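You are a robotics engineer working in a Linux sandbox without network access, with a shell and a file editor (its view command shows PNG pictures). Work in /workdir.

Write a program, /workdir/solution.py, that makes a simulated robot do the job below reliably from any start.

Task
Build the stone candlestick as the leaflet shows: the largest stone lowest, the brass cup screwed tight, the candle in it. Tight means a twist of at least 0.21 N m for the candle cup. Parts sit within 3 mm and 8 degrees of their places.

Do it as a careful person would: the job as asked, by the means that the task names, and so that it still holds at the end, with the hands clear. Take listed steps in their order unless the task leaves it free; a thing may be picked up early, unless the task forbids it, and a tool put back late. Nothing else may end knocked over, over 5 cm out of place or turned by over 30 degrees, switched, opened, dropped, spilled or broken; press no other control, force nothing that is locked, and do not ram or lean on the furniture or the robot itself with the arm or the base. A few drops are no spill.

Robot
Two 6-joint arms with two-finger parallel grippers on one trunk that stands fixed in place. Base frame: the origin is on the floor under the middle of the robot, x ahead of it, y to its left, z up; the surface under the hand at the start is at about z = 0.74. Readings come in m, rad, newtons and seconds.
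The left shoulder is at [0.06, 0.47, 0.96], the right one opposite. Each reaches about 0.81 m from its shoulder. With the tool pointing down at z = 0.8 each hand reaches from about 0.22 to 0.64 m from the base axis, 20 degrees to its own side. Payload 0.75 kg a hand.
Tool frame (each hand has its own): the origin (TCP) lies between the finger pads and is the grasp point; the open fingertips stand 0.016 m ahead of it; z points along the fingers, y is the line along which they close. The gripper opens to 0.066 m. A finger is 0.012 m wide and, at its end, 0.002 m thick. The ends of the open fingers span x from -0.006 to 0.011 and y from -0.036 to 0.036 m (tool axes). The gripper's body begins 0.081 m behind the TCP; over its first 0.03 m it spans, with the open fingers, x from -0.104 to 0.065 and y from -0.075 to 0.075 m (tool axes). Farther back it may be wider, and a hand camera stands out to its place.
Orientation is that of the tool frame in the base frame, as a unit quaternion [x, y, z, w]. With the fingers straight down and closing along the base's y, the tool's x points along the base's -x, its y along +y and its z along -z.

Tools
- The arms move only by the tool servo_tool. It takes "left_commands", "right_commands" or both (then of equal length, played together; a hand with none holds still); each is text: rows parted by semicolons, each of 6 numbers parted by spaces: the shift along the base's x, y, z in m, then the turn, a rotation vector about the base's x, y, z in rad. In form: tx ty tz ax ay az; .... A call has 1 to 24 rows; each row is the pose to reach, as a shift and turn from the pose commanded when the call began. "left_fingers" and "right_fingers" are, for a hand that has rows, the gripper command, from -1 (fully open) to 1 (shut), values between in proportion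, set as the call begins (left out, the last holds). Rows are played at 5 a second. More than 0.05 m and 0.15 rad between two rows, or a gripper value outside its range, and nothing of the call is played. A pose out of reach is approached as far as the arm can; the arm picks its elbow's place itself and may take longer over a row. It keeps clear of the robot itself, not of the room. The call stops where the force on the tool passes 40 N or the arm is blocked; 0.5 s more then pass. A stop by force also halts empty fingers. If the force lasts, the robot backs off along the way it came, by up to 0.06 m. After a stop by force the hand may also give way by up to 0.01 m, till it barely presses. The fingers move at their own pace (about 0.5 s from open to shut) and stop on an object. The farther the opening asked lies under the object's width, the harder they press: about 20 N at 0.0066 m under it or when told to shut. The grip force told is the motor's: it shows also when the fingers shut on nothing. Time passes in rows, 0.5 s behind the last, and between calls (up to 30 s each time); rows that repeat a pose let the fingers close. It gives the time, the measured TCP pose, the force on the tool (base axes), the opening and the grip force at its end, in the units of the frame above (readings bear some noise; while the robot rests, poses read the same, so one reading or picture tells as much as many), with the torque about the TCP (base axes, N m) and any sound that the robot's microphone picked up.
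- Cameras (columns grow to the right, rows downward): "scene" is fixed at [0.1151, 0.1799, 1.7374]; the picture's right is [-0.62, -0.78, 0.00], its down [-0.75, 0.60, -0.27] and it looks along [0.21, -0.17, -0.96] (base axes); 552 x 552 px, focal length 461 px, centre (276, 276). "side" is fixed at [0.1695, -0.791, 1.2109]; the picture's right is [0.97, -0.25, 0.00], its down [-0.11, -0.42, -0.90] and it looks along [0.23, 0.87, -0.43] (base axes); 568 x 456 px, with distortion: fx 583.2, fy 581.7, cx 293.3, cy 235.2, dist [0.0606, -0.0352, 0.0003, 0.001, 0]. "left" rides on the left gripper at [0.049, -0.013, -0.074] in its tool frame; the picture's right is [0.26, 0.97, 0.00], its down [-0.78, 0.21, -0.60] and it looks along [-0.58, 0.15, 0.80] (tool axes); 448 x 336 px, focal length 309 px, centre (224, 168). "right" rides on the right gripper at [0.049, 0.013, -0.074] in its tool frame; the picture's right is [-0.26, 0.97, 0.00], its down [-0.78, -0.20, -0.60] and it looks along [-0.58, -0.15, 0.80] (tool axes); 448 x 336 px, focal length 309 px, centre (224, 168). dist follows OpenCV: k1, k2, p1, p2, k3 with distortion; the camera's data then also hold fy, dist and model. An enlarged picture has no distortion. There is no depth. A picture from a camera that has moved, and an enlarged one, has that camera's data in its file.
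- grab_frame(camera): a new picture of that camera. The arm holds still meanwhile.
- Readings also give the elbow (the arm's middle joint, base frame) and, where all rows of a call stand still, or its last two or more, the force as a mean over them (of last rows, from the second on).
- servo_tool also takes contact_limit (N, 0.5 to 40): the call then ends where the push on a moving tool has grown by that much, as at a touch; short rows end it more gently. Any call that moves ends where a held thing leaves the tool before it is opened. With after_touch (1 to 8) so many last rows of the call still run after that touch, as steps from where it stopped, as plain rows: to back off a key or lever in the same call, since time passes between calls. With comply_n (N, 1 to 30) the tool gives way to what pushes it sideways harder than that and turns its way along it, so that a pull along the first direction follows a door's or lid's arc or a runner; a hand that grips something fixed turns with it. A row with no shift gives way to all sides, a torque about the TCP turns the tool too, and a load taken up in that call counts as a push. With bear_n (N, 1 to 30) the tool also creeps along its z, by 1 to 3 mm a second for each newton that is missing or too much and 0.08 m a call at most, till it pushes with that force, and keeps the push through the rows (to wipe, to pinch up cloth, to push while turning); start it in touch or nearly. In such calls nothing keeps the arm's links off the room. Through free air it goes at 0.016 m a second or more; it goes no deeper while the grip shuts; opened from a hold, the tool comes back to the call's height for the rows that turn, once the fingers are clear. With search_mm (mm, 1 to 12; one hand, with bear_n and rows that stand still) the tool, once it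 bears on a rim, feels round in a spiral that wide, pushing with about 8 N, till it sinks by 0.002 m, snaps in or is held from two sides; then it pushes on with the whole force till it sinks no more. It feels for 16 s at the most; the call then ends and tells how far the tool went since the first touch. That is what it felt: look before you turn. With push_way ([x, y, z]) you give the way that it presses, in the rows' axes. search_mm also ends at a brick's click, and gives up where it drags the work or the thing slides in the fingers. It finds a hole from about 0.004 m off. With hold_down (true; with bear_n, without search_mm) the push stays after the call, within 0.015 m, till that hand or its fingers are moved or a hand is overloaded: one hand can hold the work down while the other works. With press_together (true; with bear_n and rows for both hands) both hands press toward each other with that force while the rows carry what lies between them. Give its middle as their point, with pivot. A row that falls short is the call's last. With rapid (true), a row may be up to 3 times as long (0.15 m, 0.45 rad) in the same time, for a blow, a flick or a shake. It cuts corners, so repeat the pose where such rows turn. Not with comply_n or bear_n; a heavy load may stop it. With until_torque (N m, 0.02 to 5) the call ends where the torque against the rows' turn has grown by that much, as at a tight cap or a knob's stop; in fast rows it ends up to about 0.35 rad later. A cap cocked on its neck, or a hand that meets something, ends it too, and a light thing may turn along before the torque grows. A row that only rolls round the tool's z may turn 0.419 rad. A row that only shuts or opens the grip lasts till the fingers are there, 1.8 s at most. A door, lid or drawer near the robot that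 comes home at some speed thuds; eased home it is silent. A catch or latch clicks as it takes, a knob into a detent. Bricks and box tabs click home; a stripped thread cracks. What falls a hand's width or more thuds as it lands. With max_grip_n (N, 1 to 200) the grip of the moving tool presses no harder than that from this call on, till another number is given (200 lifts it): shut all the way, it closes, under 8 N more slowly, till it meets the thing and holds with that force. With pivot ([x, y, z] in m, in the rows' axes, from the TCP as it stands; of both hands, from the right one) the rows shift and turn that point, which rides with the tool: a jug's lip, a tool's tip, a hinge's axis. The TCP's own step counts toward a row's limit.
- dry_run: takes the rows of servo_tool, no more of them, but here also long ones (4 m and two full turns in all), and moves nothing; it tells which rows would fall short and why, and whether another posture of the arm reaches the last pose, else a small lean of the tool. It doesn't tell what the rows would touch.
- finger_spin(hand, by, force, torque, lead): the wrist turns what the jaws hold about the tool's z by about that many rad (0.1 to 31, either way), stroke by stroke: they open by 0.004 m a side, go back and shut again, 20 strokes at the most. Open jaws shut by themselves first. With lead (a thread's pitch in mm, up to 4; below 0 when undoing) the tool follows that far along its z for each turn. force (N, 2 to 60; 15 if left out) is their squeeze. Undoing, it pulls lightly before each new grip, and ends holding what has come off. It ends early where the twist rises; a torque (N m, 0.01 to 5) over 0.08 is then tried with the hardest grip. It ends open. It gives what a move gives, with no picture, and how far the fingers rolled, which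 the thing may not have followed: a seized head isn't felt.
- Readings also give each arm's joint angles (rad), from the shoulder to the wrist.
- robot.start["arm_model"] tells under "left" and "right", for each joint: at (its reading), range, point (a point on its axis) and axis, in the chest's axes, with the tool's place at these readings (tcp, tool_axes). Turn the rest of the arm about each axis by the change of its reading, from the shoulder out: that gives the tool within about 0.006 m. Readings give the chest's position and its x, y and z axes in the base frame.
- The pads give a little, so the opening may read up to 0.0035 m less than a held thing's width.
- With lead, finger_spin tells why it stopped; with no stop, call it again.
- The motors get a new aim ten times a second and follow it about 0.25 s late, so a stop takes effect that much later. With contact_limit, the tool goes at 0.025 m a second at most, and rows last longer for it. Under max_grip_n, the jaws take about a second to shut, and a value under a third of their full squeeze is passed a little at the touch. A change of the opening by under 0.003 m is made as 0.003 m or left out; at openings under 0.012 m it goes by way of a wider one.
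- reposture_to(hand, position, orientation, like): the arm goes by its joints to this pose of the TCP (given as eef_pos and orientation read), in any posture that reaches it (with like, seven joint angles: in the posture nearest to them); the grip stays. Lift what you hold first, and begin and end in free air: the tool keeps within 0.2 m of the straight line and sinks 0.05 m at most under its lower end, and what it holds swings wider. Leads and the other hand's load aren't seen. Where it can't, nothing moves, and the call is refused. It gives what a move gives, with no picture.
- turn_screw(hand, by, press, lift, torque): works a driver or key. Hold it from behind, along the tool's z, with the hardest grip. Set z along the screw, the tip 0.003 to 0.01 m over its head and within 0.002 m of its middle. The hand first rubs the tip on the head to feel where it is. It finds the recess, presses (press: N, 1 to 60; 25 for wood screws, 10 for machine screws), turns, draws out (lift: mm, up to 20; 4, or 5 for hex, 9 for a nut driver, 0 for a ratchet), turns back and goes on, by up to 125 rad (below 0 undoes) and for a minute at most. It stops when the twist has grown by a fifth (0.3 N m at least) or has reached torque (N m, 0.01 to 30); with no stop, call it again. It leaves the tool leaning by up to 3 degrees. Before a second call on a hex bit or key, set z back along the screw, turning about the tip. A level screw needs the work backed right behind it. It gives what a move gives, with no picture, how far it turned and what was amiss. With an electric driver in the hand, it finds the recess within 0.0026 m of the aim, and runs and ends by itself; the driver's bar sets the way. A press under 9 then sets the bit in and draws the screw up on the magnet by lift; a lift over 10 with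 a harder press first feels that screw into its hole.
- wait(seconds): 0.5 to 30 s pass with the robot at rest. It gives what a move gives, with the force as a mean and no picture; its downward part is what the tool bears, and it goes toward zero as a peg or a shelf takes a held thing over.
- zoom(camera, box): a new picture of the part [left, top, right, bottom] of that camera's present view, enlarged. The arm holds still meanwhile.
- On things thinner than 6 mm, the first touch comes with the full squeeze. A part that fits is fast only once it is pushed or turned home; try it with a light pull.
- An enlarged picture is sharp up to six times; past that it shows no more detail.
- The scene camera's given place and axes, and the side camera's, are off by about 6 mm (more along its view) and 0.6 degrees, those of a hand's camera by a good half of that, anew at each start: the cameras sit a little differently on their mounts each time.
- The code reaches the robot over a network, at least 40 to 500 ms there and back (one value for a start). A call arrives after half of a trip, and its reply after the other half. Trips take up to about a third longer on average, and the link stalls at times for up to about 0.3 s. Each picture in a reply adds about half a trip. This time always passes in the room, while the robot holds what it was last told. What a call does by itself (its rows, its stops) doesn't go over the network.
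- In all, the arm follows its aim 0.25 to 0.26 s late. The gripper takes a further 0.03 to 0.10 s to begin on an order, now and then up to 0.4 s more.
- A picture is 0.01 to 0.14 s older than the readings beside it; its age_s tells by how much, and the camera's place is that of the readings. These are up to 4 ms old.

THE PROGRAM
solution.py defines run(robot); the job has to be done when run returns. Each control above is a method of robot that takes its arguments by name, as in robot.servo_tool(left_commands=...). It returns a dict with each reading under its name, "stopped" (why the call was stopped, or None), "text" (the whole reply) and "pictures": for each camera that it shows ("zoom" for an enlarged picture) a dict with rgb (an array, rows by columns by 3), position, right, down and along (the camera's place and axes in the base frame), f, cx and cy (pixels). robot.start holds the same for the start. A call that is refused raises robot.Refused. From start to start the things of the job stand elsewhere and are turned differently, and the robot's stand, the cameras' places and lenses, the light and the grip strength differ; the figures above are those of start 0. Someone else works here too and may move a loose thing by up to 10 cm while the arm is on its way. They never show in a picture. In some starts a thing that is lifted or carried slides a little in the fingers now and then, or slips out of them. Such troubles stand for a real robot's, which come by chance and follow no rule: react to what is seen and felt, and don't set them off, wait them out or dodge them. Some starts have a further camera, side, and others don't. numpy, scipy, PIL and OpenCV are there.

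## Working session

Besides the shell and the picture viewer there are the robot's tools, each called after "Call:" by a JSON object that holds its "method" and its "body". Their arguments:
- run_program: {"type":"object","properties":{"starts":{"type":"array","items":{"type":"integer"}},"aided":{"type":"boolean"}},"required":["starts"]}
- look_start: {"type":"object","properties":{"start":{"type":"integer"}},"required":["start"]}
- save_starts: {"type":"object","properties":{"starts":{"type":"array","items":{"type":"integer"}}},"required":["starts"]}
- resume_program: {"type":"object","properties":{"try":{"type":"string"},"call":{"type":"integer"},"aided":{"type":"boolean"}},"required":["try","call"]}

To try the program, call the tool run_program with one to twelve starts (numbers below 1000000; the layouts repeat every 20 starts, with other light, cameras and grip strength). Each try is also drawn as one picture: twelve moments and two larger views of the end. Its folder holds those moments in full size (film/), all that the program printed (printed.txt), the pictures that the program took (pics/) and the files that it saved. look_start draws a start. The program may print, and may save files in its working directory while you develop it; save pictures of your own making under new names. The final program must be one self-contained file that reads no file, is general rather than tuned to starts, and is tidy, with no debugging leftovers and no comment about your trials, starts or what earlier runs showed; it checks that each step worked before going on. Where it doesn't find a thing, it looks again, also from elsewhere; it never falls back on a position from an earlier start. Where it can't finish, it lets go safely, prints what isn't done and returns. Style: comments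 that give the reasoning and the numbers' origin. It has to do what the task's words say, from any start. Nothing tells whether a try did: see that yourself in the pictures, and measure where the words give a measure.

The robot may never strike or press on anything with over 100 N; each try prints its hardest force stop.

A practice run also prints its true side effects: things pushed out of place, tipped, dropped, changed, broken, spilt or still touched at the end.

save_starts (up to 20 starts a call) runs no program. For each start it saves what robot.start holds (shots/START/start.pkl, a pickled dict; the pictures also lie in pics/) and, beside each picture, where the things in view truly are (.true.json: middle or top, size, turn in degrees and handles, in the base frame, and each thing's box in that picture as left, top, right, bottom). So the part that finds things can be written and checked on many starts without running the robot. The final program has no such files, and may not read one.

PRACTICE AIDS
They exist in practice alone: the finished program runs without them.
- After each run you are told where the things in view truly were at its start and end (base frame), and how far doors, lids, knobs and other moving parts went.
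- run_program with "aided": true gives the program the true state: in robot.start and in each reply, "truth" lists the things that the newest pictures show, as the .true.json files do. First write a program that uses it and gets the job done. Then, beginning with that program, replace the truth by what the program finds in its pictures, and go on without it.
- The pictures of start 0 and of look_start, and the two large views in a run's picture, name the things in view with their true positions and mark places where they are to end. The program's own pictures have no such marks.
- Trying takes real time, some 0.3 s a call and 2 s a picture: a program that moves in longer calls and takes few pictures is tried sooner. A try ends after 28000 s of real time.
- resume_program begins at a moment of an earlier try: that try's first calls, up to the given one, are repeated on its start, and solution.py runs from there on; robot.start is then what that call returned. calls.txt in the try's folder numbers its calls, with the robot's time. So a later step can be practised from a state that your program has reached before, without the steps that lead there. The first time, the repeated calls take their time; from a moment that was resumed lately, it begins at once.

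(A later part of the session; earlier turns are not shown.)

```bash
cd /workdir && cat src/d_arm.py
```

```text
# ------------------------------------------------------------------------------------------------- the arms

class Chain:
    """An arm's geometry.  Its six angles are: the heading of the arm's plane, the upper arm's lean from the
    vertical, the elbow's bend, and the wrist's roll, pitch and second roll."""

    def __init__(self, model, chest):
        points = np.array(model["point"])
        self.shoulder = points[1] + chest
        self.upper, self.fore = norm(points[3] - points[1]), norm(points[5] - points[3])
        self.hand = norm(model["tcp"] - points[5])

    def pose(self, angles):
        plane = turn(z=angles[0])
        forearm = plane @ turn(y=angles[1] + angles[2])
        axes = forearm @ turn(z=angles[3]) @ turn(y=angles[4]) @ turn(z=angles[5])
        elbow = self.shoulder + plane @ turn(y=angles[1])[:, 2] * self.upper
        return frame(elbow + forearm[:, 2] * self.fore + axes[:, 2] * self.hand, axes)

    def angles(self, pose):
        """The angles for a pose, elbow up and wrist bent down; out of reach the elbow comes out straight."""
        wrist = pose[:3, 3] - pose[:3, 2] * self.hand - self.shoulder
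        cosine = (wrist @ wrist - self.upper ** 2 - self.fore ** 2) / (2 * self.upper * self.fore)
        bend = np.arccos(np.clip(cosine, -1, 1))
        bearing = np.arctan2(wrist[1], wrist[0])
        leaning = (np.arctan2(np.hypot(*wrist[:2]), wrist[2])
                   - np.arctan2(self.fore * np.sin(bend), self.upper + self.fore * np.cos(bend)))
        rest = (turn(z=bearing) @ turn(y=leaning + bend)).T @ pose[:3, :3]
        return np.array([bearing, leaning, bend, np.arctan2(rest[1, 2], rest[0, 2]),
                         np.arccos(np.clip(rest[2, 2], -1, 1)), np.arctan2(rest[2, 1], -rest[2, 0])])


class Errors:
    """What lies between an arm's readings and the truth: an offset in each joint, the camera's seat on the hand
    and the arm's seat on the trunk.  The usual sizes follow the task sheet (2 to 6 degrees in all, mostly in the
    wrist; 3 mm and 0.35 degrees for a hand camera)."""
    usual = np.r_[np.radians([1.5, 0.7, 1.0, 3.0, 1.5, 2.0]), [0.003] * 3, [0.006] * 3, 0.02, 0.02, 0.005,
                  [0.003] * 2]

    def __init__(self, chain, mount, values=np.zeros(17)):
        self.chain, self.told_mount, self.values = chain, mount, values
        self.mount = nudged(mount, values[6:12])
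        seat = frame(chain.shoulder)
        self.seat = nudged(seat, np.r_[values[12:], 0]) @ inverse(seat)

    def true(self, reading):
        angles = self.chain.angles(reading)
        return self.seat @ self.chain.pose(angles + self.values[:6]) @ inverse(self.chain.pose(angles)) @ reading

    def camera(self, reading):
        return self.true(reading) @ self.mount

    def reading(self, pose):
        """The reading at which the tool truly has this pose."""
        local = inverse(self.seat) @ pose
        angles = self.chain.angles(local)
        return self.chain.pose(angles - self.values[:6]) @ inverse(self.chain.pose(angles)) @ local

    def fitted(self, fingers, sightings, gauge):
        """The errors that explain how the camera sees its own fingers and a gauge whose pose is known, and how
        badly each sighting of the gauge still fits.  fingers is a Fit in the tool's frame; a sighting is the
        tool's reading, the camera pose that was assumed, and the gauge's Fit in that picture."""
        def weights(fit):       # no fit is trusted beyond 0.2 mm and 0.06 degrees
            return np.linalg.cholesky(np.linalg.inv(fit.spread + np.diag([0.0002] * 3 + [0.001] * 3) ** 2)).T

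        terms = [(None, inverse(self.mount) @ fingers.pose, np.eye(4), weights(fingers))]
        terms += [(reading, inverse(camera) @ fit.pose, gauge, weights(fit)) for reading, camera, fit in sightings]

        def misses(scaled):
            errors = Errors(self.chain, self.told_mount, scaled * self.usual)
            return [weight @ step_between((errors.mount if reading is None else errors.camera(reading)) @ seen, true)
                    for reading, seen, true, weight in terms]

        found = least_squares(lambda x: np.concatenate(misses(x) + [x]), self.values / self.usual).x
        return Errors(self.chain, self.told_mount, found * self.usual), norm(np.array(misses(found)))[1:]


WIDE_OPEN = 0.066
# The hand as boxes in the tool's frame (low corner, high corner), with y counted outward from the middle: the
# palm, the camera, the motor behind, and the wrist.  From the task sheet and from pictures of the hand.
HAND = np.array([[(-0.025, 0, -0.17), (0.020, 0.075, -0.081)], [(0.020, 0, -0.125), (0.072, 0.036, -0.070)],
                 [(-0.105, 0, -0.18), (-0.055, 0.040, -0.105)], [(-0.055, 0, -0.24), (0.035, 0.045, -0.125)]])
# A finger in slices from its tip back, with y counted outward from its pad.
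FINGER = np.array([[(-0.0015, 0, 0.011), (0.009, 0.004, 0.0156)], [(-0.006, 0, 0.004), (0.011, 0.007, 0.011)],
                   [(-0.009, 0.001, -0.006), (0.013, 0.012, 0.004)], [(-0.014, 0.002, -0.018), (0.016, 0.017, -0.006)],
                   [(-0.018, 0.003, -0.03), (0.018, 0.022, -0.018)], [(-0.022, 0.004, -0.081), (0.022, 0.042, -0.03)]])


class Arm:
    """One arm.  Poses are true ones in the scene's frame, unless they are called readings."""

    def __init__(self, robot, side, scene):
        self.robot, self.side, self.scene, self.outward = robot, side, scene, 1 if side == "left" else -1
        self.chain = Chain(robot.start["arm_model"][side], np.array(robot.start["chest position"]))
        self.note(robot.start)
        self.errors = Errors(self.chain, inverse(self.reading) @ camera_pose(robot.start["pictures"][side]))
        self.held = self.grip = None        # the part in the fingers, and its pose in the tool's frame
        self.other = None

    def note(self, reply):
        axes = Rotation.from_quat(reply[self.side + "_orientation"]).as_matrix()
        self.reading, self.gap = frame(reply[self.side + "_eef_pos"], axes), reply[self.side + "_finger_gap"]
        self.joints = reply[self.side + "_joint angles"]

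    @property
    def pose(self):
        return self.errors.true(self.reading)

    def bearing(self, point):
        return np.arctan2(*(point - self.chain.shoulder)[1::-1])

    def hide_in(self, view, whole=True):
        """Masks this hand, or only its fingers, in a view."""
        palm = [box(low * [1, 0, 1] - high * [0, 1, 0], high) for low, high in HAND] if whole else []
        for block in [*Fingers(self.gap).wedges(2.1 if whole else 1.7), *palm]:
            view.hide(carry(self.pose, block), round(view.focal / (300 if whole else 80)) + 1)

    # ---- what the arm can do

    def strain(self, pose):
        """0 for an easy posture, rising to 1 where a joint is at its limit or the elbow all but straight."""
        _, leaning, bend, roll, pitch, spin = self.chain.angles(self.errors.reading(pose))
        return max(0, 1 - min((bend - 0.3) / 0.4, (2.8 - bend) / 0.3, (1.4 - leaning) / 0.1, (2.4 - abs(roll)) / 0.6,
                              (pitch - 0.25) / 0.3, (2.17 - pitch) / 0.15, (2.98 - abs(spin)) / 0.4))

    def in_reach(self, pose):
        """The pose, drawn level toward the shoulder as far as it takes to leave the elbow a little bent."""
        wrist = self.errors.reading(pose) @ [0, 0, -self.chain.hand, 1]
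        out = wrist[:3] - self.chain.shoulder
        most = np.sqrt(max((0.975 * (self.chain.upper + self.chain.fore)) ** 2 - out[2] ** 2, 0.01))
        return shifted(pose, np.r_[unit(out[:2]) * min(most - norm(out[:2]), 0), 0])

    def room(self, pose, gap, obstacles, load=None):
        """The least distance from the fingers, the rest of the hand, the forearm and a load (points in the
        tool's frame) to the obstacles and the ground."""
        boxes = np.vstack([HAND + [[-0.003] * 3, [0.003] * 3], FINGER + [0, gap / 2, 0]])
        local = carry(inverse(pose), obstacles)
        local = local[norm(local - [0, 0, -0.09]) < 0.2]
        folded = np.c_[local[:, 0], np.abs(local[:, 1]), local[:, 2]]
        gaps = [norm(np.maximum(np.maximum(boxes[:, :1] - folded, folded - boxes[:, 1:]), 0)).min(initial=1)]
        corners = boxes[:, box((0, 0, 0), (1, 1, 1)).astype(int), np.arange(3)].reshape(-1, 3)
        corners = np.vstack([corners, corners * [1, -1, 1]])
        if load is not None:
            gaps.append(norm(np.maximum(np.maximum(load.min(0) - local, local - load.max(0)), 0)).min(initial=1))
            corners = np.vstack([corners, load])
        corners = carry(pose, corners)
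        gaps.append((corners[:, 2] - self.scene.floor(corners)).min())
        wrist, tall = carry(pose, [0, 0, -self.chain.hand]), obstacles[obstacles[:, 2] > 0.84]
        for back in (0.05, 0.1, 0.15):          # the forearm, 0.04 m in radius, rises from the wrist to the elbow
            gaps.append(norm(tall - wrist - back * unit(self.chain.shoulder - wrist)).min(initial=1) - 0.04)
        return min(gaps)

    # ---- moving

    def order(self, control, **arguments):
        """Calls a control of the robot.  An idle arm gives a little, too, when the other one moves."""
        try:
            reply = control(**arguments)
        except self.robot.Refused as refusal:
            raise Trouble(f"the robot refused a move: {refusal}") from refusal
        self.note(reply)
        self.other.note(reply)
        if self.held and "left the tool" in (reply["stopped"] or ""):
            raise self.lost()
        if "force" in (reply["stopped"] or ""):
            raise Trouble(f"the {self.side} hand met something on its way")
        return reply

    def servo(self, steps, gap=None, **options):
        options[self.side + "_commands"] = ";".join(" ".join(f"{value:.5f}" for value in row) for row in steps)
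        if gap is not None:
            options[self.side + "_fingers"] = float(np.clip(1 - 2 * gap / WIDE_OPEN, -1, 1))
        return self.order(self.robot.servo_tool, **options)

    def relax(self):
        """Commands the present pose outright, and returns it.  Rows only add to the command, so it is not known
        otherwise."""
        aim = self.reading
        self.order(self.robot.reposture_to, hand=self.side, position=aim[:3, 3].tolist(),
                   orientation=Rotation.from_matrix(aim[:3, :3]).as_quat().tolist(), like=list(self.joints))
        return aim

    def lost(self):
        part, self.held = self.held, None
        return Trouble(f"the {part.name} slipped out of the fingers")

    def fingers(self, gap, **options):
        return self.servo(np.zeros((4, 6)), gap, **options)

    def follow(self, readings, gap=None):
        """Plays a list of readings as rows.  They count from where the arm is, so its lag is carried along."""
        for first in range(0, len(readings), 22):
            origin = readings[first - 1] if first else self.reading
            self.servo([step_between(origin, reading) for reading in readings[first:first + 22]], gap)

    def straight(self, start, end, stride):
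        step = step_between(start, end)
        count = int(max(norm(step[:3]) / stride, norm(step[3:]) / (4 * stride))) + 1
        return [self.errors.reading(nudged(start, step * share)) for share in eased(count)]

    def swing(self, start, end, stride):
        """Between two poses by the joints, so that the wrist never winds past its stop."""
        a, b = (self.chain.angles(self.errors.reading(pose)) for pose in (start, end))
        poses = [self.chain.pose(a + share * (b - a)) for share in np.linspace(0, 1, 13)]
        steps = np.array([step_between(*pair) for pair in zip(poses, poses[1:])])
        count = int(12 * max(norm(steps[:, :3]).max() / stride, norm(steps[:, 3:]).max() / (4 * stride))) + 1
        return [self.chain.pose(a + share * (b - a)) for share in eased(count)]

    def steer(self, target, within=0.002, tries=4, stride=0.015):
        """Goes straight to a pose.  The soft joints leave the tool short of it, so the rest is asked for again."""
        for _ in range(tries):
            self.follow(self.straight(self.pose, target, stride))
            miss = step_between(self.pose, target)
            if norm(miss[:3]) < within and norm(miss[3:]) < 8 * within:
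                return True
        return False

    def travel(self, target, within=0.004, gap=None):
        """Up, across at the lowest height that clears everything by 25 mm, and down; the fingers go to a gap."""
        start, obstacles = self.pose, self.scene.obstacles(self.held)
        load = None if self.held is None else carry(self.grip, self.held.skin)
        stride = 0.03 if self.held is None else 0.02
        for height in np.arange(0.82, 1.13, 0.03):
            ends = [self.in_reach(shifted(pose, UP * max(height - pose[2, 3], 0))) for pose in (start, target)]
            way = [self.errors.true(reading) for reading in self.swing(*ends, 0.03)]
            if all(self.room(pose, max(gap or 0, self.gap), obstacles, load) > 0.025 for pose in ends[:1] + way):
                break
        if ends[0][2, 3] > start[2, 3] + 0.002:
            self.steer(ends[0], 0.008, stride=stride)
        self.follow(self.swing(self.pose, ends[1], stride), gap)
        if not self.steer(target, within, stride=stride) and norm(self.pose[:3, 3] - target[:3, 3]) > 0.02:
            raise Trouble(f"the {self.side} hand did not get where it was sent")

    def stand(self, target):
        """Goes to a place to wait or watch from, unless the hand is about there."""
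        if norm(self.pose[:3, 3] - target[:3, 3]) > 0.03:
            self.travel(target, 0.02, None if self.held else WIDE_OPEN)

    def park(self):
        """Out to the side, where the arm hides nothing from the scene camera; with a load, low over the table."""
        place = (0.38, 0.54 * self.outward, 0.93) if self.held else (0.25, 0.62 * self.outward, 1.03)
        self.stand(frame(place, turn(z=0.7 * self.outward * (self.held is None)) @ DOWN))

    def rates(self):
        """The tool's step for a turn of each joint, as columns."""
        angles = self.chain.angles(self.reading)
        here = self.chain.pose(angles)
        return np.array([step_between(here, self.chain.pose(angles + 1e-5 * each)) / 1e-5 for each in np.eye(6)]).T

    def land(self, target, point, within, tries):
        """Comes down on a pose so that a point in the tool's frame is sideways within so much of its place.
        The joints stick, so small corrections get lost; but their lag repeats to 0.5 mm when a move does.  So
        the same loop, up and slowly down, is made again with the last miss taken off.  Later misses are mostly
        chance, and only a part of them is taken off."""
        angles = self.chain.angles(self.errors.reading(target))
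        # Each joint has to turn well beyond its stickiness, which is 0.04 rad in the shoulder and under 0.01 in
        # the others.  Together the turns lift the hand by about 50 mm, and do not lead it aside.
        loop = np.array([0.012, -0.07, -0.045, -0.03, 0.115, 0])
        down = np.array([step_between(self.chain.pose(angles), self.chain.pose(angles + loop * share))
                         for share in (1, 0.85, 0.7, 0.55, 0.42, 0.3, 0.2, 0.14, 0.09, 0.05, 0.02, 0)])
        offs = []  # dev
        for count in range(tries):
            miss = step_between(self.pose, target)
            if count > 1 and norm(miss[:3]) < 0.003:
                miss = miss / min(count, 3)
            # The way up begins straight, since the fingers may be round a part.
            clear = np.r_[UP * (max(miss[2], 0) + 0.008), 0, 0, 0]
            self.servo([*paced(0 * clear, clear), *paced(clear, miss + down[0]), *(miss + down[1:])])
            off = carry(self.pose, point) - carry(target, point)
            offs.append(mm(off))  # dev
            if norm(off[:2]) < within and -0.002 < off[2] < 0.003:
                trace('   land', *offs)  # dev
                return True
        trace('   land FAILED', *offs)  # dev
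        return False

    def settle(self, height):
        """Straight down to a height; the last millimetres in steps that are too short to overshoot much."""
        self.sink(self.pose[2, 3] - height - 0.001, 0.005)
        for _ in range(4):
            rest = self.pose[2, 3] - height
            if rest > 0.001:
                self.servo([np.r_[-UP * min(rest, 0.004) * share, 0, 0, 0] for share in (0.5, 1)])

    def sink(self, depth, stride):
        """Straight down, without corrections, which would only strain against the rod."""
        self.follow(self.straight(self.pose, shifted(self.pose, -UP * depth), stride))

    def rise(self, height, stride):
        """Straight up after a way down.  The shoulder is first sent ahead by its stickiness; else the wrist would
        start alone and drag the fingers 6 mm aside."""
        self.servo(np.outer((0.5, 1), -0.028 * self.rates()[:, 1]))
        self.sink(-height, stride)

    def wiggle(self, depth, radius=0.002, count=24, period=6):
        """Down by depth while the wrist leads the tool round small circles.  That frees a part that cants."""
        wrist = self.rates()[:, 3:5]
        shares = np.arange(1, count + 1) / count
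        radii = radius * np.clip(np.minimum(shares / 0.3, (1 - shares) / 0.12), 0, 1)
        circles = ring(period)[np.arange(count) % period, :2] * radii[:, None]
        self.servo(circles @ np.linalg.pinv(wrist[:2], 0.1).T @ wrist.T - np.outer(shares, np.r_[UP * depth, 0, 0, 0]))

    # ---- seeing

    def look(self, points=None):
        """A picture from the hand's camera, enlarged round these points if any, with the fingers masked."""
        picture = self.robot.start["pictures"][self.side]
        size, area = np.array(np.shape(picture["rgb"])[1::-1]), None
        if points is not None:
            pixels = View(picture, self.errors.camera(self.reading)).pixels(points)
            half = size / 2 * np.clip(((np.ptp(pixels, axis=0) + 24) / size).max(), 0.25, 1)
            middle = np.clip((pixels.min(0) + pixels.max(0)) / 2, half, size - half)
            area = [*map(float, middle - half), *map(float, middle + half)] if half[0] < 0.45 * size[0] else None
        if area:
            picture = self.robot.zoom(camera=self.side, box=area)["pictures"]["zoom"]
        else:
            picture = self.robot.grab_frame(camera=self.side)["pictures"][self.side]
        # The camera's place comes with more digits than the tool's, and from the picture's own moment.
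        self.reading = camera_pose(picture) @ inverse(self.errors.told_mount)
        view = View(picture, self.errors.camera(self.reading))
        view.reading, view.tool = self.reading, self.pose
        self.hide_in(view, whole=False)
        return view


def paced(first, last):
    """Rows that lead from one row to another, by no more than 18 mm and 0.07 rad each."""
    count = int(max(norm((last - first)[:3]) / 0.018, norm((last - first)[3:]) / 0.07)) + 1
    return np.linspace(first, last, count + 1)[1:]


def eased(count):
    """Shares of a move for its rows: count at full speed, with a slower one at each end."""
    speeds = np.r_[0.45, np.ones(count - 1), 0.55] if count > 1 else np.ones(1)
    return np.cumsum(speeds) / speeds.sum()
```

```bash
cd /workdir && cat src/a_geometry.py src/b_shapes.py src/c_vision2_kit.py src/d0_scene.py
```

```text
"""Builds the stone candlestick.

The scene camera says roughly where the parts lie.  Everything fine is done with the hand cameras, by laying a
known outline of a part on the edges in a picture.  The plinth, seen from several sides, is also the gauge that
takes the joints' errors out of each arm's readings.  Each part is looked at, taken, measured again as it sits in
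the fingers, brought over the rod and let down; then it is checked that it is on.

Poses are 4 x 4 matrices; lengths are in metres and angles in radians.
"""
import copy
import itertools

import cv2
import numpy as np
from scipy.linalg import block_diag
from scipy.optimize import least_squares
from scipy.spatial.transform import Rotation

TABLE = 0.74                    # height of the table top, from the task sheet
UP = np.array([0.0, 0.0, 1.0])
DOWN = np.diag([-1.0, 1.0, -1.0])       # the tool's axes with the fingers down and the camera toward the robot


class Trouble(Exception):
    """A step did not work; the caller looks again and starts the step anew."""


# ------------------------------------------------------------------------------------------------- geometry

def norm(v):
    return np.linalg.norm(v, axis=-1)


def unit(v):
    return v / np.maximum(norm(v), 1e-12)[..., None]


def wrap(angle):
    return (angle + np.pi) % (2 * np.pi) - np.pi


def turn(x=0.0, y=0.0, z=0.0):
    """The rotation matrix of a rotation vector."""
    return cv2.Rodrigues(np.array([x, y, z], float))[0]


def turn_of(matrix):
    return Rotation.from_matrix(matrix[:3, :3]).as_rotvec()


def turn_between(a, b):
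    """The shortest rotation that takes the direction a to the direction b."""
    axis = np.cross(a, b)
    return turn(*unit(axis) * np.arctan2(norm(axis), np.dot(a, b)))


def frame(place=(0, 0, 0), axes=np.eye(3)):
    pose = np.eye(4)
    pose[:3, :3], pose[:3, 3] = axes, place
    return pose


def inverse(pose):
    return frame(-pose[:3, :3].T @ pose[:3, 3], pose[:3, :3].T)


def carry(pose, points):
    return np.asarray(points, float) @ pose[:3, :3].T + pose[:3, 3]


def shifted(pose, by):
    return frame(pose[:3, 3] + by, pose[:3, :3])


def nudged(pose, step):
    """The pose shifted by step[:3] and turned about its own origin by step[3:]."""
    return frame(pose[:3, 3] + step[:3], turn(*step[3:]) @ pose[:3, :3])


def step_between(start, end):
    """The step that nudges one pose to the other."""
    return np.r_[end[:3, 3] - start[:3, 3], turn_of(end[:3, :3] @ start[:3, :3].T)]


def heading(pose):
    return np.arctan2(pose[1, 0], pose[0, 0])


def lean(pose):
    """The angle between a pose's z axis and the vertical."""
    return np.arccos(np.clip(pose[2, 2], -1, 1))


def ring(count):
    """Unit vectors round the z axis."""
    angle = (np.arange(count) + 0.5) * 2 * np.pi / count
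    return np.c_[np.cos(angle), np.sin(angle), np.zeros(count)]


def least(choices):
    """The choice whose first entry, its cost, is least; None if there is no choice."""
    return min(choices, key=lambda choice: choice[0], default=None)


# ------------------------------------------------------------------------------------------------- shapes
# A shape's outline(eye) gives, in the shape's own frame, points on the edges seen from the eye, for each the
# outward normal of the plane through the eye and that edge, and a kind: RIM for an edge of any sort, HOLE where
# the side that the normal points to is dark, LIT where it is bright.
RIM, HOLE, LIT = 0, -1, 1
ROD_RADIUS, ROD_TOP, PLINTH_HALF, PLINTH_TOP = 0.004, 0.152, 0.065, 0.028      # heights above the table


def edge_normals(points, tangents, outward, eye):
    normals = unit(np.cross(tangents, points - eye))
    return normals * np.where((normals * outward).sum(-1) < 0, -1, 1)[..., None]


def joined(pieces):
    return (np.vstack([p[0] for p in pieces]), np.vstack([p[1] for p in pieces]),
            np.concatenate([np.full(len(p[0]), p[2]) for p in pieces]))


def box(low, high):
    return np.array(list(itertools.product(*zip(low, high))), float)


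def block_outline(corners, eye, spacing, bevel=0.0):
    """Points and normals along the silhouette of a convex block, grown by the radius of its edges."""
    middle = corners.mean(0)
    rays = (corners - eye) @ turn_between(UP, unit(middle - eye))
    order = cv2.convexHull((rays[:, :2] / rays[:, 2:]).astype(np.float32), returnPoints=False)[:, 0]
    points, tangents = [], []
    for start, end in zip(corners[order], corners[np.roll(order, 1)]):
        count = max(int(norm(end - start) / spacing), 1)
        points.append(start + np.outer((np.arange(count) + 0.5) / count, end - start))
        tangents.append(np.tile(end - start, (count, 1)))
    points = np.vstack(points)
    normals = edge_normals(points, np.vstack(tangents), points - middle, eye)
    return points + bevel * normals, normals


class Fingers:
    """The two fingers in the tool's frame, as wedges measured from the hand cameras' pictures."""
    tip = box((-0.0012, 0.0, 0.0156), (0.0086, 0.0020, 0.0156))[::2]        # y counts from the pad outward
    root = box((-0.0176, 0.0046, -0.03), (0.0178, 0.0221, -0.03))[::2]

    def __init__(self, gap):
        self.gap = gap

    def wedges(self, length=1.0):
        corners = np.vstack([self.tip, self.tip + length * (self.root - self.tip)]) + [0, self.gap / 2, 0]
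        return corners, corners * [1, -1, 1]

    def outline(self, eye):
        pieces = []
        for wedge in self.wedges():
            points, normals = block_outline(wedge, eye, 0.002)
            free = points[:, 2] > -0.02         # further back the wedge runs into the finger's base
            pieces.append((points[free], normals[free], LIT))
        return joined(pieces)


class Rod:
    """The threaded rod from some height up, with its chamfered tip; the origin lies on the table under it."""
    radius, tip = 0.0038, 0.0031        # as it looks: the thread's grooves take a little off its 8 mm

    def __init__(self, start, spacing):
        self.heights = np.arange(ROD_TOP - 0.002, start, -spacing)

    def outline(self, eye):
        axis = np.outer(self.heights, UP)
        across, out = unit(np.cross(UP, axis - eye)), ring(24)
        out = out[out @ unit(eye * [1, 1, 0]) < -0.3][:12 * len(axis)]      # the far side of the tip's face
        rim = out * self.tip + UP * ROD_TOP
        return joined([(axis + side * self.radius * across, side * across, RIM) for side in (-1, 1)]
                      + [(rim, edge_normals(rim, np.cross(UP, out), out, eye), RIM)])


class Plinth:
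    """The slate block, which stands 2 mm off the table, with its rod; the origin lies on the table under the rod."""
    bevel = 0.003
    corners = box((bevel - PLINTH_HALF,) * 2 + (0.002 + bevel,), (PLINTH_HALF - bevel,) * 2 + (PLINTH_TOP - bevel,))
    half = np.array([PLINTH_HALF, PLINTH_HALF, 0.0])

    def __init__(self, built=PLINTH_TOP):
        self.built = built              # the height up to which parts cover the rod

    def skin(self):
        flat = np.linspace(-PLINTH_HALF, PLINTH_HALF, 17)
        top = [(x, y, PLINTH_TOP) for x in flat for y in flat]
        return np.vstack([top] + [ring(6) * ROD_RADIUS + UP * z for z in np.linspace(PLINTH_TOP, ROD_TOP, 30)])

    def outline(self, eye):
        block = joined([(*block_outline(self.corners, eye, 0.005, self.bevel), LIT)])
        return tuple(map(np.concatenate, zip(block, Rod(self.built + 0.004, 0.004).outline(eye))))


class Stone:
    """A drilled pebble; the origin is the middle of its hole, z runs along the hole and y across its least width.

    A convex body is given by how far it reaches in each direction.  Seen from above, that is an ellipse's reach
    times a Fourier series (waves: the factors of cos 0, sin 0, cos a, sin a, ... in thousandths).  Seen from the
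    side, all five stones have the same profile: a polynomial in the direction's steepness, from 0 to 1.
    """
    profile, mouth = (-1.62, 4.62, -5.38, 2.36, 0, 1), 0.00487

    def __init__(self, half, waves):
        self.half, self.waves = np.array(half) / 1000, (np.reshape(waves, (-1, 2)) @ [0.001, -0.001j])[::-1]

    def reach(self, directions):
        x, y, z = np.moveaxis(directions * self.half, -1, 0)
        plan = np.hypot(x, y) * np.polyval(self.waves, np.exp(1j * np.arctan2(y, x))).real
        return np.hypot(plan, z) * np.polyval(self.profile, np.arctan2(np.abs(z), plan) * 2 / np.pi)

    def touch(self, directions):
        """The surface points that have these normals: the gradient of the reach."""
        steps = np.eye(3) * 1e-4
        return (self.reach(directions[:, None] + steps) - self.reach(directions[:, None] - steps)) / 2e-4

    def skin(self):
        return self.touch(np.vstack([unit((ring(32) + UP * z) / self.half) for z in (-9, -2, -0.6, 0, 0.6, 2, 9)]))

    def outline(self, eye):
        # Normals are spread evenly on the sphere that the ellipsoid is a stretched copy of, then leaned toward
        # the eye until their tangent planes pass through it.
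        toward = unit(eye / self.half)
        around = ring(72) @ turn_between(UP, toward).T
        leaning = np.zeros((len(around), 1))
        for _ in range(4):
            normals = (around + leaning * toward) / self.half
            leaning = leaning + ((self.reach(normals) - normals @ eye) / norm(eye / self.half))[:, None]
        normals = unit((around + leaning * toward) / self.half)
        pieces = [(self.touch(normals), normals, RIM)]
        if abs(unit(eye)[2]) > 0.35:        # seen more flatly, the hole's mouth is a mere shade
            out = ring(16)
            rim = out * self.mouth + UP * (self.half[2] - 0.0004) * np.sign(eye[2])
            pieces.append((rim, edge_normals(rim, np.cross(UP, out), -out, eye), HOLE))
        return joined(pieces)


class Turned:
    """A turned part, given by its cross-section: corners (radius, height) in mm, anticlockwise, about an origin
    on the axis at half height.  Of a plain part only the silhouette counts, less the foot, which a socket hides."""
    cell = 0.0001

    def __init__(self, section, plain=False):
        self.section, self.plain = np.array(section) / 1000, plain
        self.half = np.array([self.section[:, 0].max()] * 2 + [self.section[:, 1].max()])
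        self.solid = np.zeros((int(2 * self.half[2] / self.cell) + 5, int(self.half[0] / self.cell) + 5), np.uint8)
        cv2.fillPoly(self.solid, [np.round(self.cells(self.section)).astype(np.int32)], 1)
        self.solid = cv2.erode(self.solid, np.ones((3, 3)))

    def cells(self, places):
        return (places + [0, self.half[2]]) / self.cell + [0, 1]

    def reach(self, directions):
        return (np.stack([norm(directions[..., :2]), directions[..., 2]], -1) @ self.section.T).max(-1)

    def skin(self):
        ends = zip(self.section, np.roll(self.section, 1, 0))
        places = np.vstack([np.linspace(a, b, int(norm(b - a) / 0.006) + 1, endpoint=False) for a, b in ends])
        return np.vstack([ring(int(radius / 0.001) + 1) * radius + UP * height for radius, height in places])

    def in_sight(self, points, eye):
        path = points[:, None] + unit(eye - points)[:, None] * np.geomspace(0.0004, 0.07, 50)[:, None]
        cells = self.cells(np.stack([norm(path[..., :2]), path[..., 2]], -1)).round().astype(int)
        cells = np.clip(cells, 0, np.array(self.solid.shape[::-1]) - 1)
        return ~self.solid[cells[..., 1], cells[..., 0]].any(1)

    def outline(self, eye):
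        sides = np.roll(self.section, -1, 0) - self.section
        faces = unit(sides[:, ::-1] * [1, -1])      # outward normals of the sides that begin at each corner
        pieces = []
        for (radius, height), side, face, last in zip(self.section, sides, faces, np.roll(faces, 1, 0)):
            if radius > 0.003 and not (self.plain and height < 0):
                out = ring(max(int(radius / 0.00035), 24))
                points = out * radius + UP * height
                facing = [((out * f[0] + UP * f[1]) * (eye - points)).sum(-1) > 0 for f in (face, last)]
                keep = (facing[0] != facing[1]) if self.plain else (facing[0] | facing[1])
                points, out = points[keep], out[keep]
                pieces.append((points, edge_normals(points, np.cross(UP, out), out, eye)))
            # An outer wall's silhouette lies where its normal is square to the line of sight.
            cosine = (radius + face[1] * (height - eye[2]) / max(face[0], 1e-6)) / max(norm(eye[:2]), 1e-6)
            if face[0] > 0.1 and radius > 0.003 and abs(cosine) < 0.95:
                count = np.clip(int(norm(side) / 0.002), 1, 12)     # a long shaft must not outweigh its ends
                along = [radius, height] + np.outer((np.arange(count) + 0.5) / count, side)
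                for angle in np.arctan2(eye[1], eye[0]) + np.arccos(cosine) * np.array([-1, 1]):
                    basis = np.array([[np.cos(angle), np.sin(angle), 0], UP])
                    pieces.append((along @ basis, np.tile(face @ basis, (count, 1))))
        points, normals, kinds = joined([(*piece, RIM) for piece in pieces])
        keep = self.in_sight(points, eye)
        return points[keep], normals[keep], kinds[keep]


def kit():
    """The plinth, and the parts in the leaflet's order.  Shapes and tones were measured from pictures of them."""
    def stone(name, tone, spread, half, waves):
        return Part(name, Stone(half, waves), tone, spread, half[2] / 1000 + BOARD_HEIGHT / 2)

    brass = (-0.6, 0.15, 0.75), (0.9, 0.35, 0.3)
    return Part("plinth", Plinth(), (-0.65, -0.10, -0.19), (0.17, 0.06, 0.06), 0.0), [
        stone("grey stone", (-0.27, -0.1, -0.19), (0.15, 0.05, 0.06), (44.1, 28.1, 12),
              (1002, 0, 21, -15, -2, 4, 26, 24, -3, -2, -5, 1, 1, -2)),
        stone("white stone", (0.14, -0.06, -0.11), (0.12, 0.05, 0.05), (38.5, 26.6, 11),
              (996, 0, -24, -14, 2, -3, 18, -18, 5, 0, -11, 9, -3, 1)),
        stone("red stone", (-0.68, 0.47, 0), (0.25, 0.15, 0.08), (33.7, 23.5, 10.5),
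              (1001, 0, 26, 9, -4, 0, 2, -38, -1, 0, 3, 0, 3, 1)),
        stone("tan stone", (-0.11, 0.01, 0.03), (0.15, 0.05, 0.06), (28.7, 21.5, 9.5),
              (1000, 0, 18, 31, -2, 4, 14, 31, 1, -1, -2, 3, 2, -2)),
        stone("black stone", (-1, -0.08, -0.17), (0.25, 0.08, 0.08), (23.6, 19, 9),
              (1000, 0, -13, -22, -3, 2, 7, 36, -2, 0, -6, 3, 3, -1)),
        Part("collar", Turned([(4.35, -5), (13.9, -5), (13.9, 5), (4.35, 5)]),
             (-0.7, 0.22, 0.07), (0.25, 0.1, 0.08), 0.021, dip=0.002),
        Part("drip dish", Turned([(4.35, -4.5), (25.3, -4.5), (27, 4.5), (25.3, 4.5), (24.2, -2.4), (4.35, -2.4)]),
             *brass, 0.0205, hold=0.0035, dip=0.004, rise=0.0021),
        Part("cup", Turned([(0, -17), (8.8, -17), (8.8, -4.2), (14.1, -4.2), (14.2, 17), (10.75, 17), (10.75, -3),
                            (0, -3)]), *brass, 0.025, hold=0.007, rise=0.014),
        Part("candle", Turned([(0, -50), (9.35, -50), (10.4, -45.4), (10.4, 32), (3.8, 42.2), (0.7, 44.4), (0.7, 50),
                               (0, 50)], plain=True), (-0.9, 0.95, -0.24), (0.35, 0.25, 0.12), 0.058, hold=-0.002)]


# ------------------------------------------------------------------------------------------------- the table
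# The front edge of the plate that the arms stand on.
BASE_PLATE = np.array([(0.18, y, z) for y in np.arange(-0.65, 0.65, 0.02) for z in (0.79, 0.82, 0.85)])
WORK_AREA = (GRID[..., 0] < 0.7) & (np.abs(GRID[..., 1]) < 0.62)


class Scene:
    """Where everything is, in the scene camera's frame; the arms are gauged to agree with it."""

    def __init__(self, robot):
        self.robot, self.whole = robot, robot.start["pictures"]["scene"]
        self.plinth, self.parts = kit()
        self.boards = self.ground = np.zeros(GRID.shape[:2], bool)
        self.clutter, self.random = [BASE_PLATE], np.random.default_rng(0)

    def tiles(self):
        """Three enlarged pictures that cover the work area, at about 1 mm to a pixel."""
        whole, size = View(self.whole, camera_pose(self.whole)), np.array(np.shape(self.whole["rgb"])[1::-1])
        views = []
        for right, left in ((-0.55, -0.1), (-0.22, 0.22), (0.1, 0.58)):
            corners = np.clip(whole.pixels(box((0.21, right, 0.76), (0.66, left, 0.76))), 0, size)
            half = size / 2 * np.clip((np.ptp(corners, axis=0) / size).max(), 0.2, 1)
            middle = np.clip((corners.min(0) + corners.max(0)) / 2, half, size - half)
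            picture = self.robot.zoom(camera="scene", box=[*map(float, middle - half), *map(float, middle + half)])
            views.append(View(picture["pictures"]["zoom"], camera_pose(picture["pictures"]["zoom"])))
        return views

    def shadow(self, part, eye, height):
        """The cells that a part covers when a picture from this eye is laid flat at this height."""
        points = carry(part.pose, part.skin)
        flat = eye + (points - eye) * ((height - eye[2]) / (points[:, 2:] - eye[2]))
        if part is self.plinth:
            low = part.skin[:, 2] < PLINTH_TOP + 0.001
            return cells_within(np.vstack([flat[low], points[low]])) | cells_within(flat[~low])
        return cells_within(flat)

    def ground_part(self, part, eye):
        """From a metre away a part's distance and tilt are less sure than the height of what it lies on."""
        sight, upright = part.pose[:3, 3] - eye, lean(part.pose) < 0.5
        axes = turn(z=heading(part.pose)) if upright else part.pose[:3, :3]
        above = -(part.skin @ axes[2]).min()
        if upright and not part.handled and isinstance(part.shape, Turned):         # on its peg or in its ring
            place = eye + sight * (TABLE + part.rest - eye[2]) / sight[2]
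        else:
            place = eye + sight * (TABLE + PLINTH_TOP + above - eye[2]) / sight[2]
            if self.floor(place) < TABLE + PLINTH_TOP:
                place = eye + sight * (TABLE + BOARD_HEIGHT / 2 + above - eye[2]) / sight[2]
                place[2] = self.floor(place) + above
        part.pose = frame(place, axes)

    def find_plinth(self, look):
        fit, eye = self.plinth.search(look, WORK_AREA), look.views[0].eye
        if fit is None:
            raise Trouble("the plinth is not to be seen")
        sight = fit.pose[:3, 3] - eye
        self.move_plinth(frame(eye + sight * (TABLE - eye[2]) / sight[2], turn(z=heading(fit.pose))))

    def survey(self, held=None):
        """Finds the plinth and the loose parts again, the boards, and whatever else stands on the table."""
        look = Look(self.tiles())
        for view in look.views: keep('tile', view)  # dev
        self.find_plinth(look)
        eye, free = look.views[0].eye, WORK_AREA.copy()
        beside, found = ~self.shadow(self.plinth, eye, TABLE + 0.02), []
        for part in self.parts:
            if not part.built and part is not held:
                part.pose, fit = None, part.find(look, free, beside)
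                if fit:
                    part.place(fit.pose)
                    found.append(part)
            if part.pose is not None:
                free &= ~self.shadow(part, eye, TABLE + 0.02)
        self.chart(look, eye)
        for part in found:
            self.ground_part(part, eye)

    def move_plinth(self, pose):
        """Gives the plinth a new pose, by the least turn that its four like sides allow; the stack goes along."""
        if self.plinth.pose is not None:
            pose = squared(pose, self.plinth.pose)
            for part in self.parts:
                if part.pose is not None and norm(part.pose[:2, 3] - self.plinth.pose[:2, 3]) < 0.005:
                    part.pose = pose @ inverse(self.plinth.pose) @ part.pose
        self.plinth.pose = pose

    def chart(self, look, eye):
        """Maps the boards, the bare ground that a part can be put on, and the clutter to keep away from."""
        tone, source = look.flat(TABLE + 0.004)
        parts = np.zeros(GRID.shape[:2], bool)
        for part in [self.plinth] + self.parts:
            if part.pose is not None:
                parts |= grown(self.shadow(part, eye, TABLE + 0.004), 0.006)
        blue = likeness(tone, BOARD_TONE - [0.08, 0, 0], (0.25, 0.07, 0.07)) > 0.2
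        self.boards = np.zeros_like(blue)
        for patch in patches(disc_mean(blue, 0.004) > 0.6, 0.008):
            corners = cv2.boxPoints(cv2.minAreaRect(GRID[patch].astype(np.float32)))
            self.boards |= grown(cells_within(corners), CELL)
        wood = disc_mean(likeness(tone, (-0.05, 0, 0), (0.16, 0.035, 0.045)) > 0.1, 0.006) > 0.5
        # Specks are shadows.
        self.ground = ~np.any(patches(disc_mean(wood | self.boards | parts, 0.006) < 0.5, 0.001), axis=0)
        # Before the table's front edge there is only the floor; what else is no ground stands on the table.
        other = ~self.ground & (source >= 0) & (GRID[..., 0] > 0.3)
        self.clutter = [BASE_PLATE]
        for patch in patches(disc_mean(other, 0.008) > 0.5, 0.001):
            patch = cells_within(GRID[patch])
            rim = GRID[::4, ::4][(patch & grown(~patch, 0.008))[::4, ::4]]
            # In the middle it is the leaflet, 0.27 m high and leaning back; at the sides lie low cloths.
            top, back = (0.27, 0.3) if np.abs(GRID[patch][:, 1]).min() < 0.25 else (0.07, 0.0)
            self.clutter += [np.c_[rim + [back * z, 0], np.full(len(rim), TABLE + z)] for z in np.arange(0, top, 0.02)]

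    def footprint(self, part):
        return cells_within(carry(part.pose, part.skin))

    def taken(self, but):
        """The cells under all parts but one."""
        return np.any([self.footprint(part) for part in [self.plinth] + self.parts
                       if part.pose is not None and part is not but], 0)

    def floor(self, points):
        """The height of what a thing at these places would lie on."""
        heights = BOARD_HEIGHT * self.boards[cell_of(points)]
        if self.plinth.pose is not None:
            local = (points[..., :2] - self.plinth.pose[:2, 3]) @ self.plinth.pose[:2, :2]
            heights = np.where(np.abs(local).max(-1) < PLINTH_HALF, PLINTH_TOP, heights)
        return TABLE + heights

    def obstacles(self, *without):
        return np.vstack(self.clutter + [carry(part.pose, part.skin) for part in [self.plinth] + self.parts
                                         if part.pose is not None and part not in without])


def squared(pose, like):
    """A pose, turned by the quarter turns that bring its heading nearest to another's."""
    return pose @ frame(axes=turn(z=round(wrap(heading(like) - heading(pose)) / (np.pi / 2)) * np.pi / 2))


def patches(mask, area):
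    """The connected pieces of a mask that have at least this area."""
    count, labels, stats, _ = cv2.connectedComponentsWithStats(mask.astype(np.uint8))
    return [labels == index for index in range(1, count) if stats[index, cv2.CC_STAT_AREA] * CELL ** 2 > area]
```

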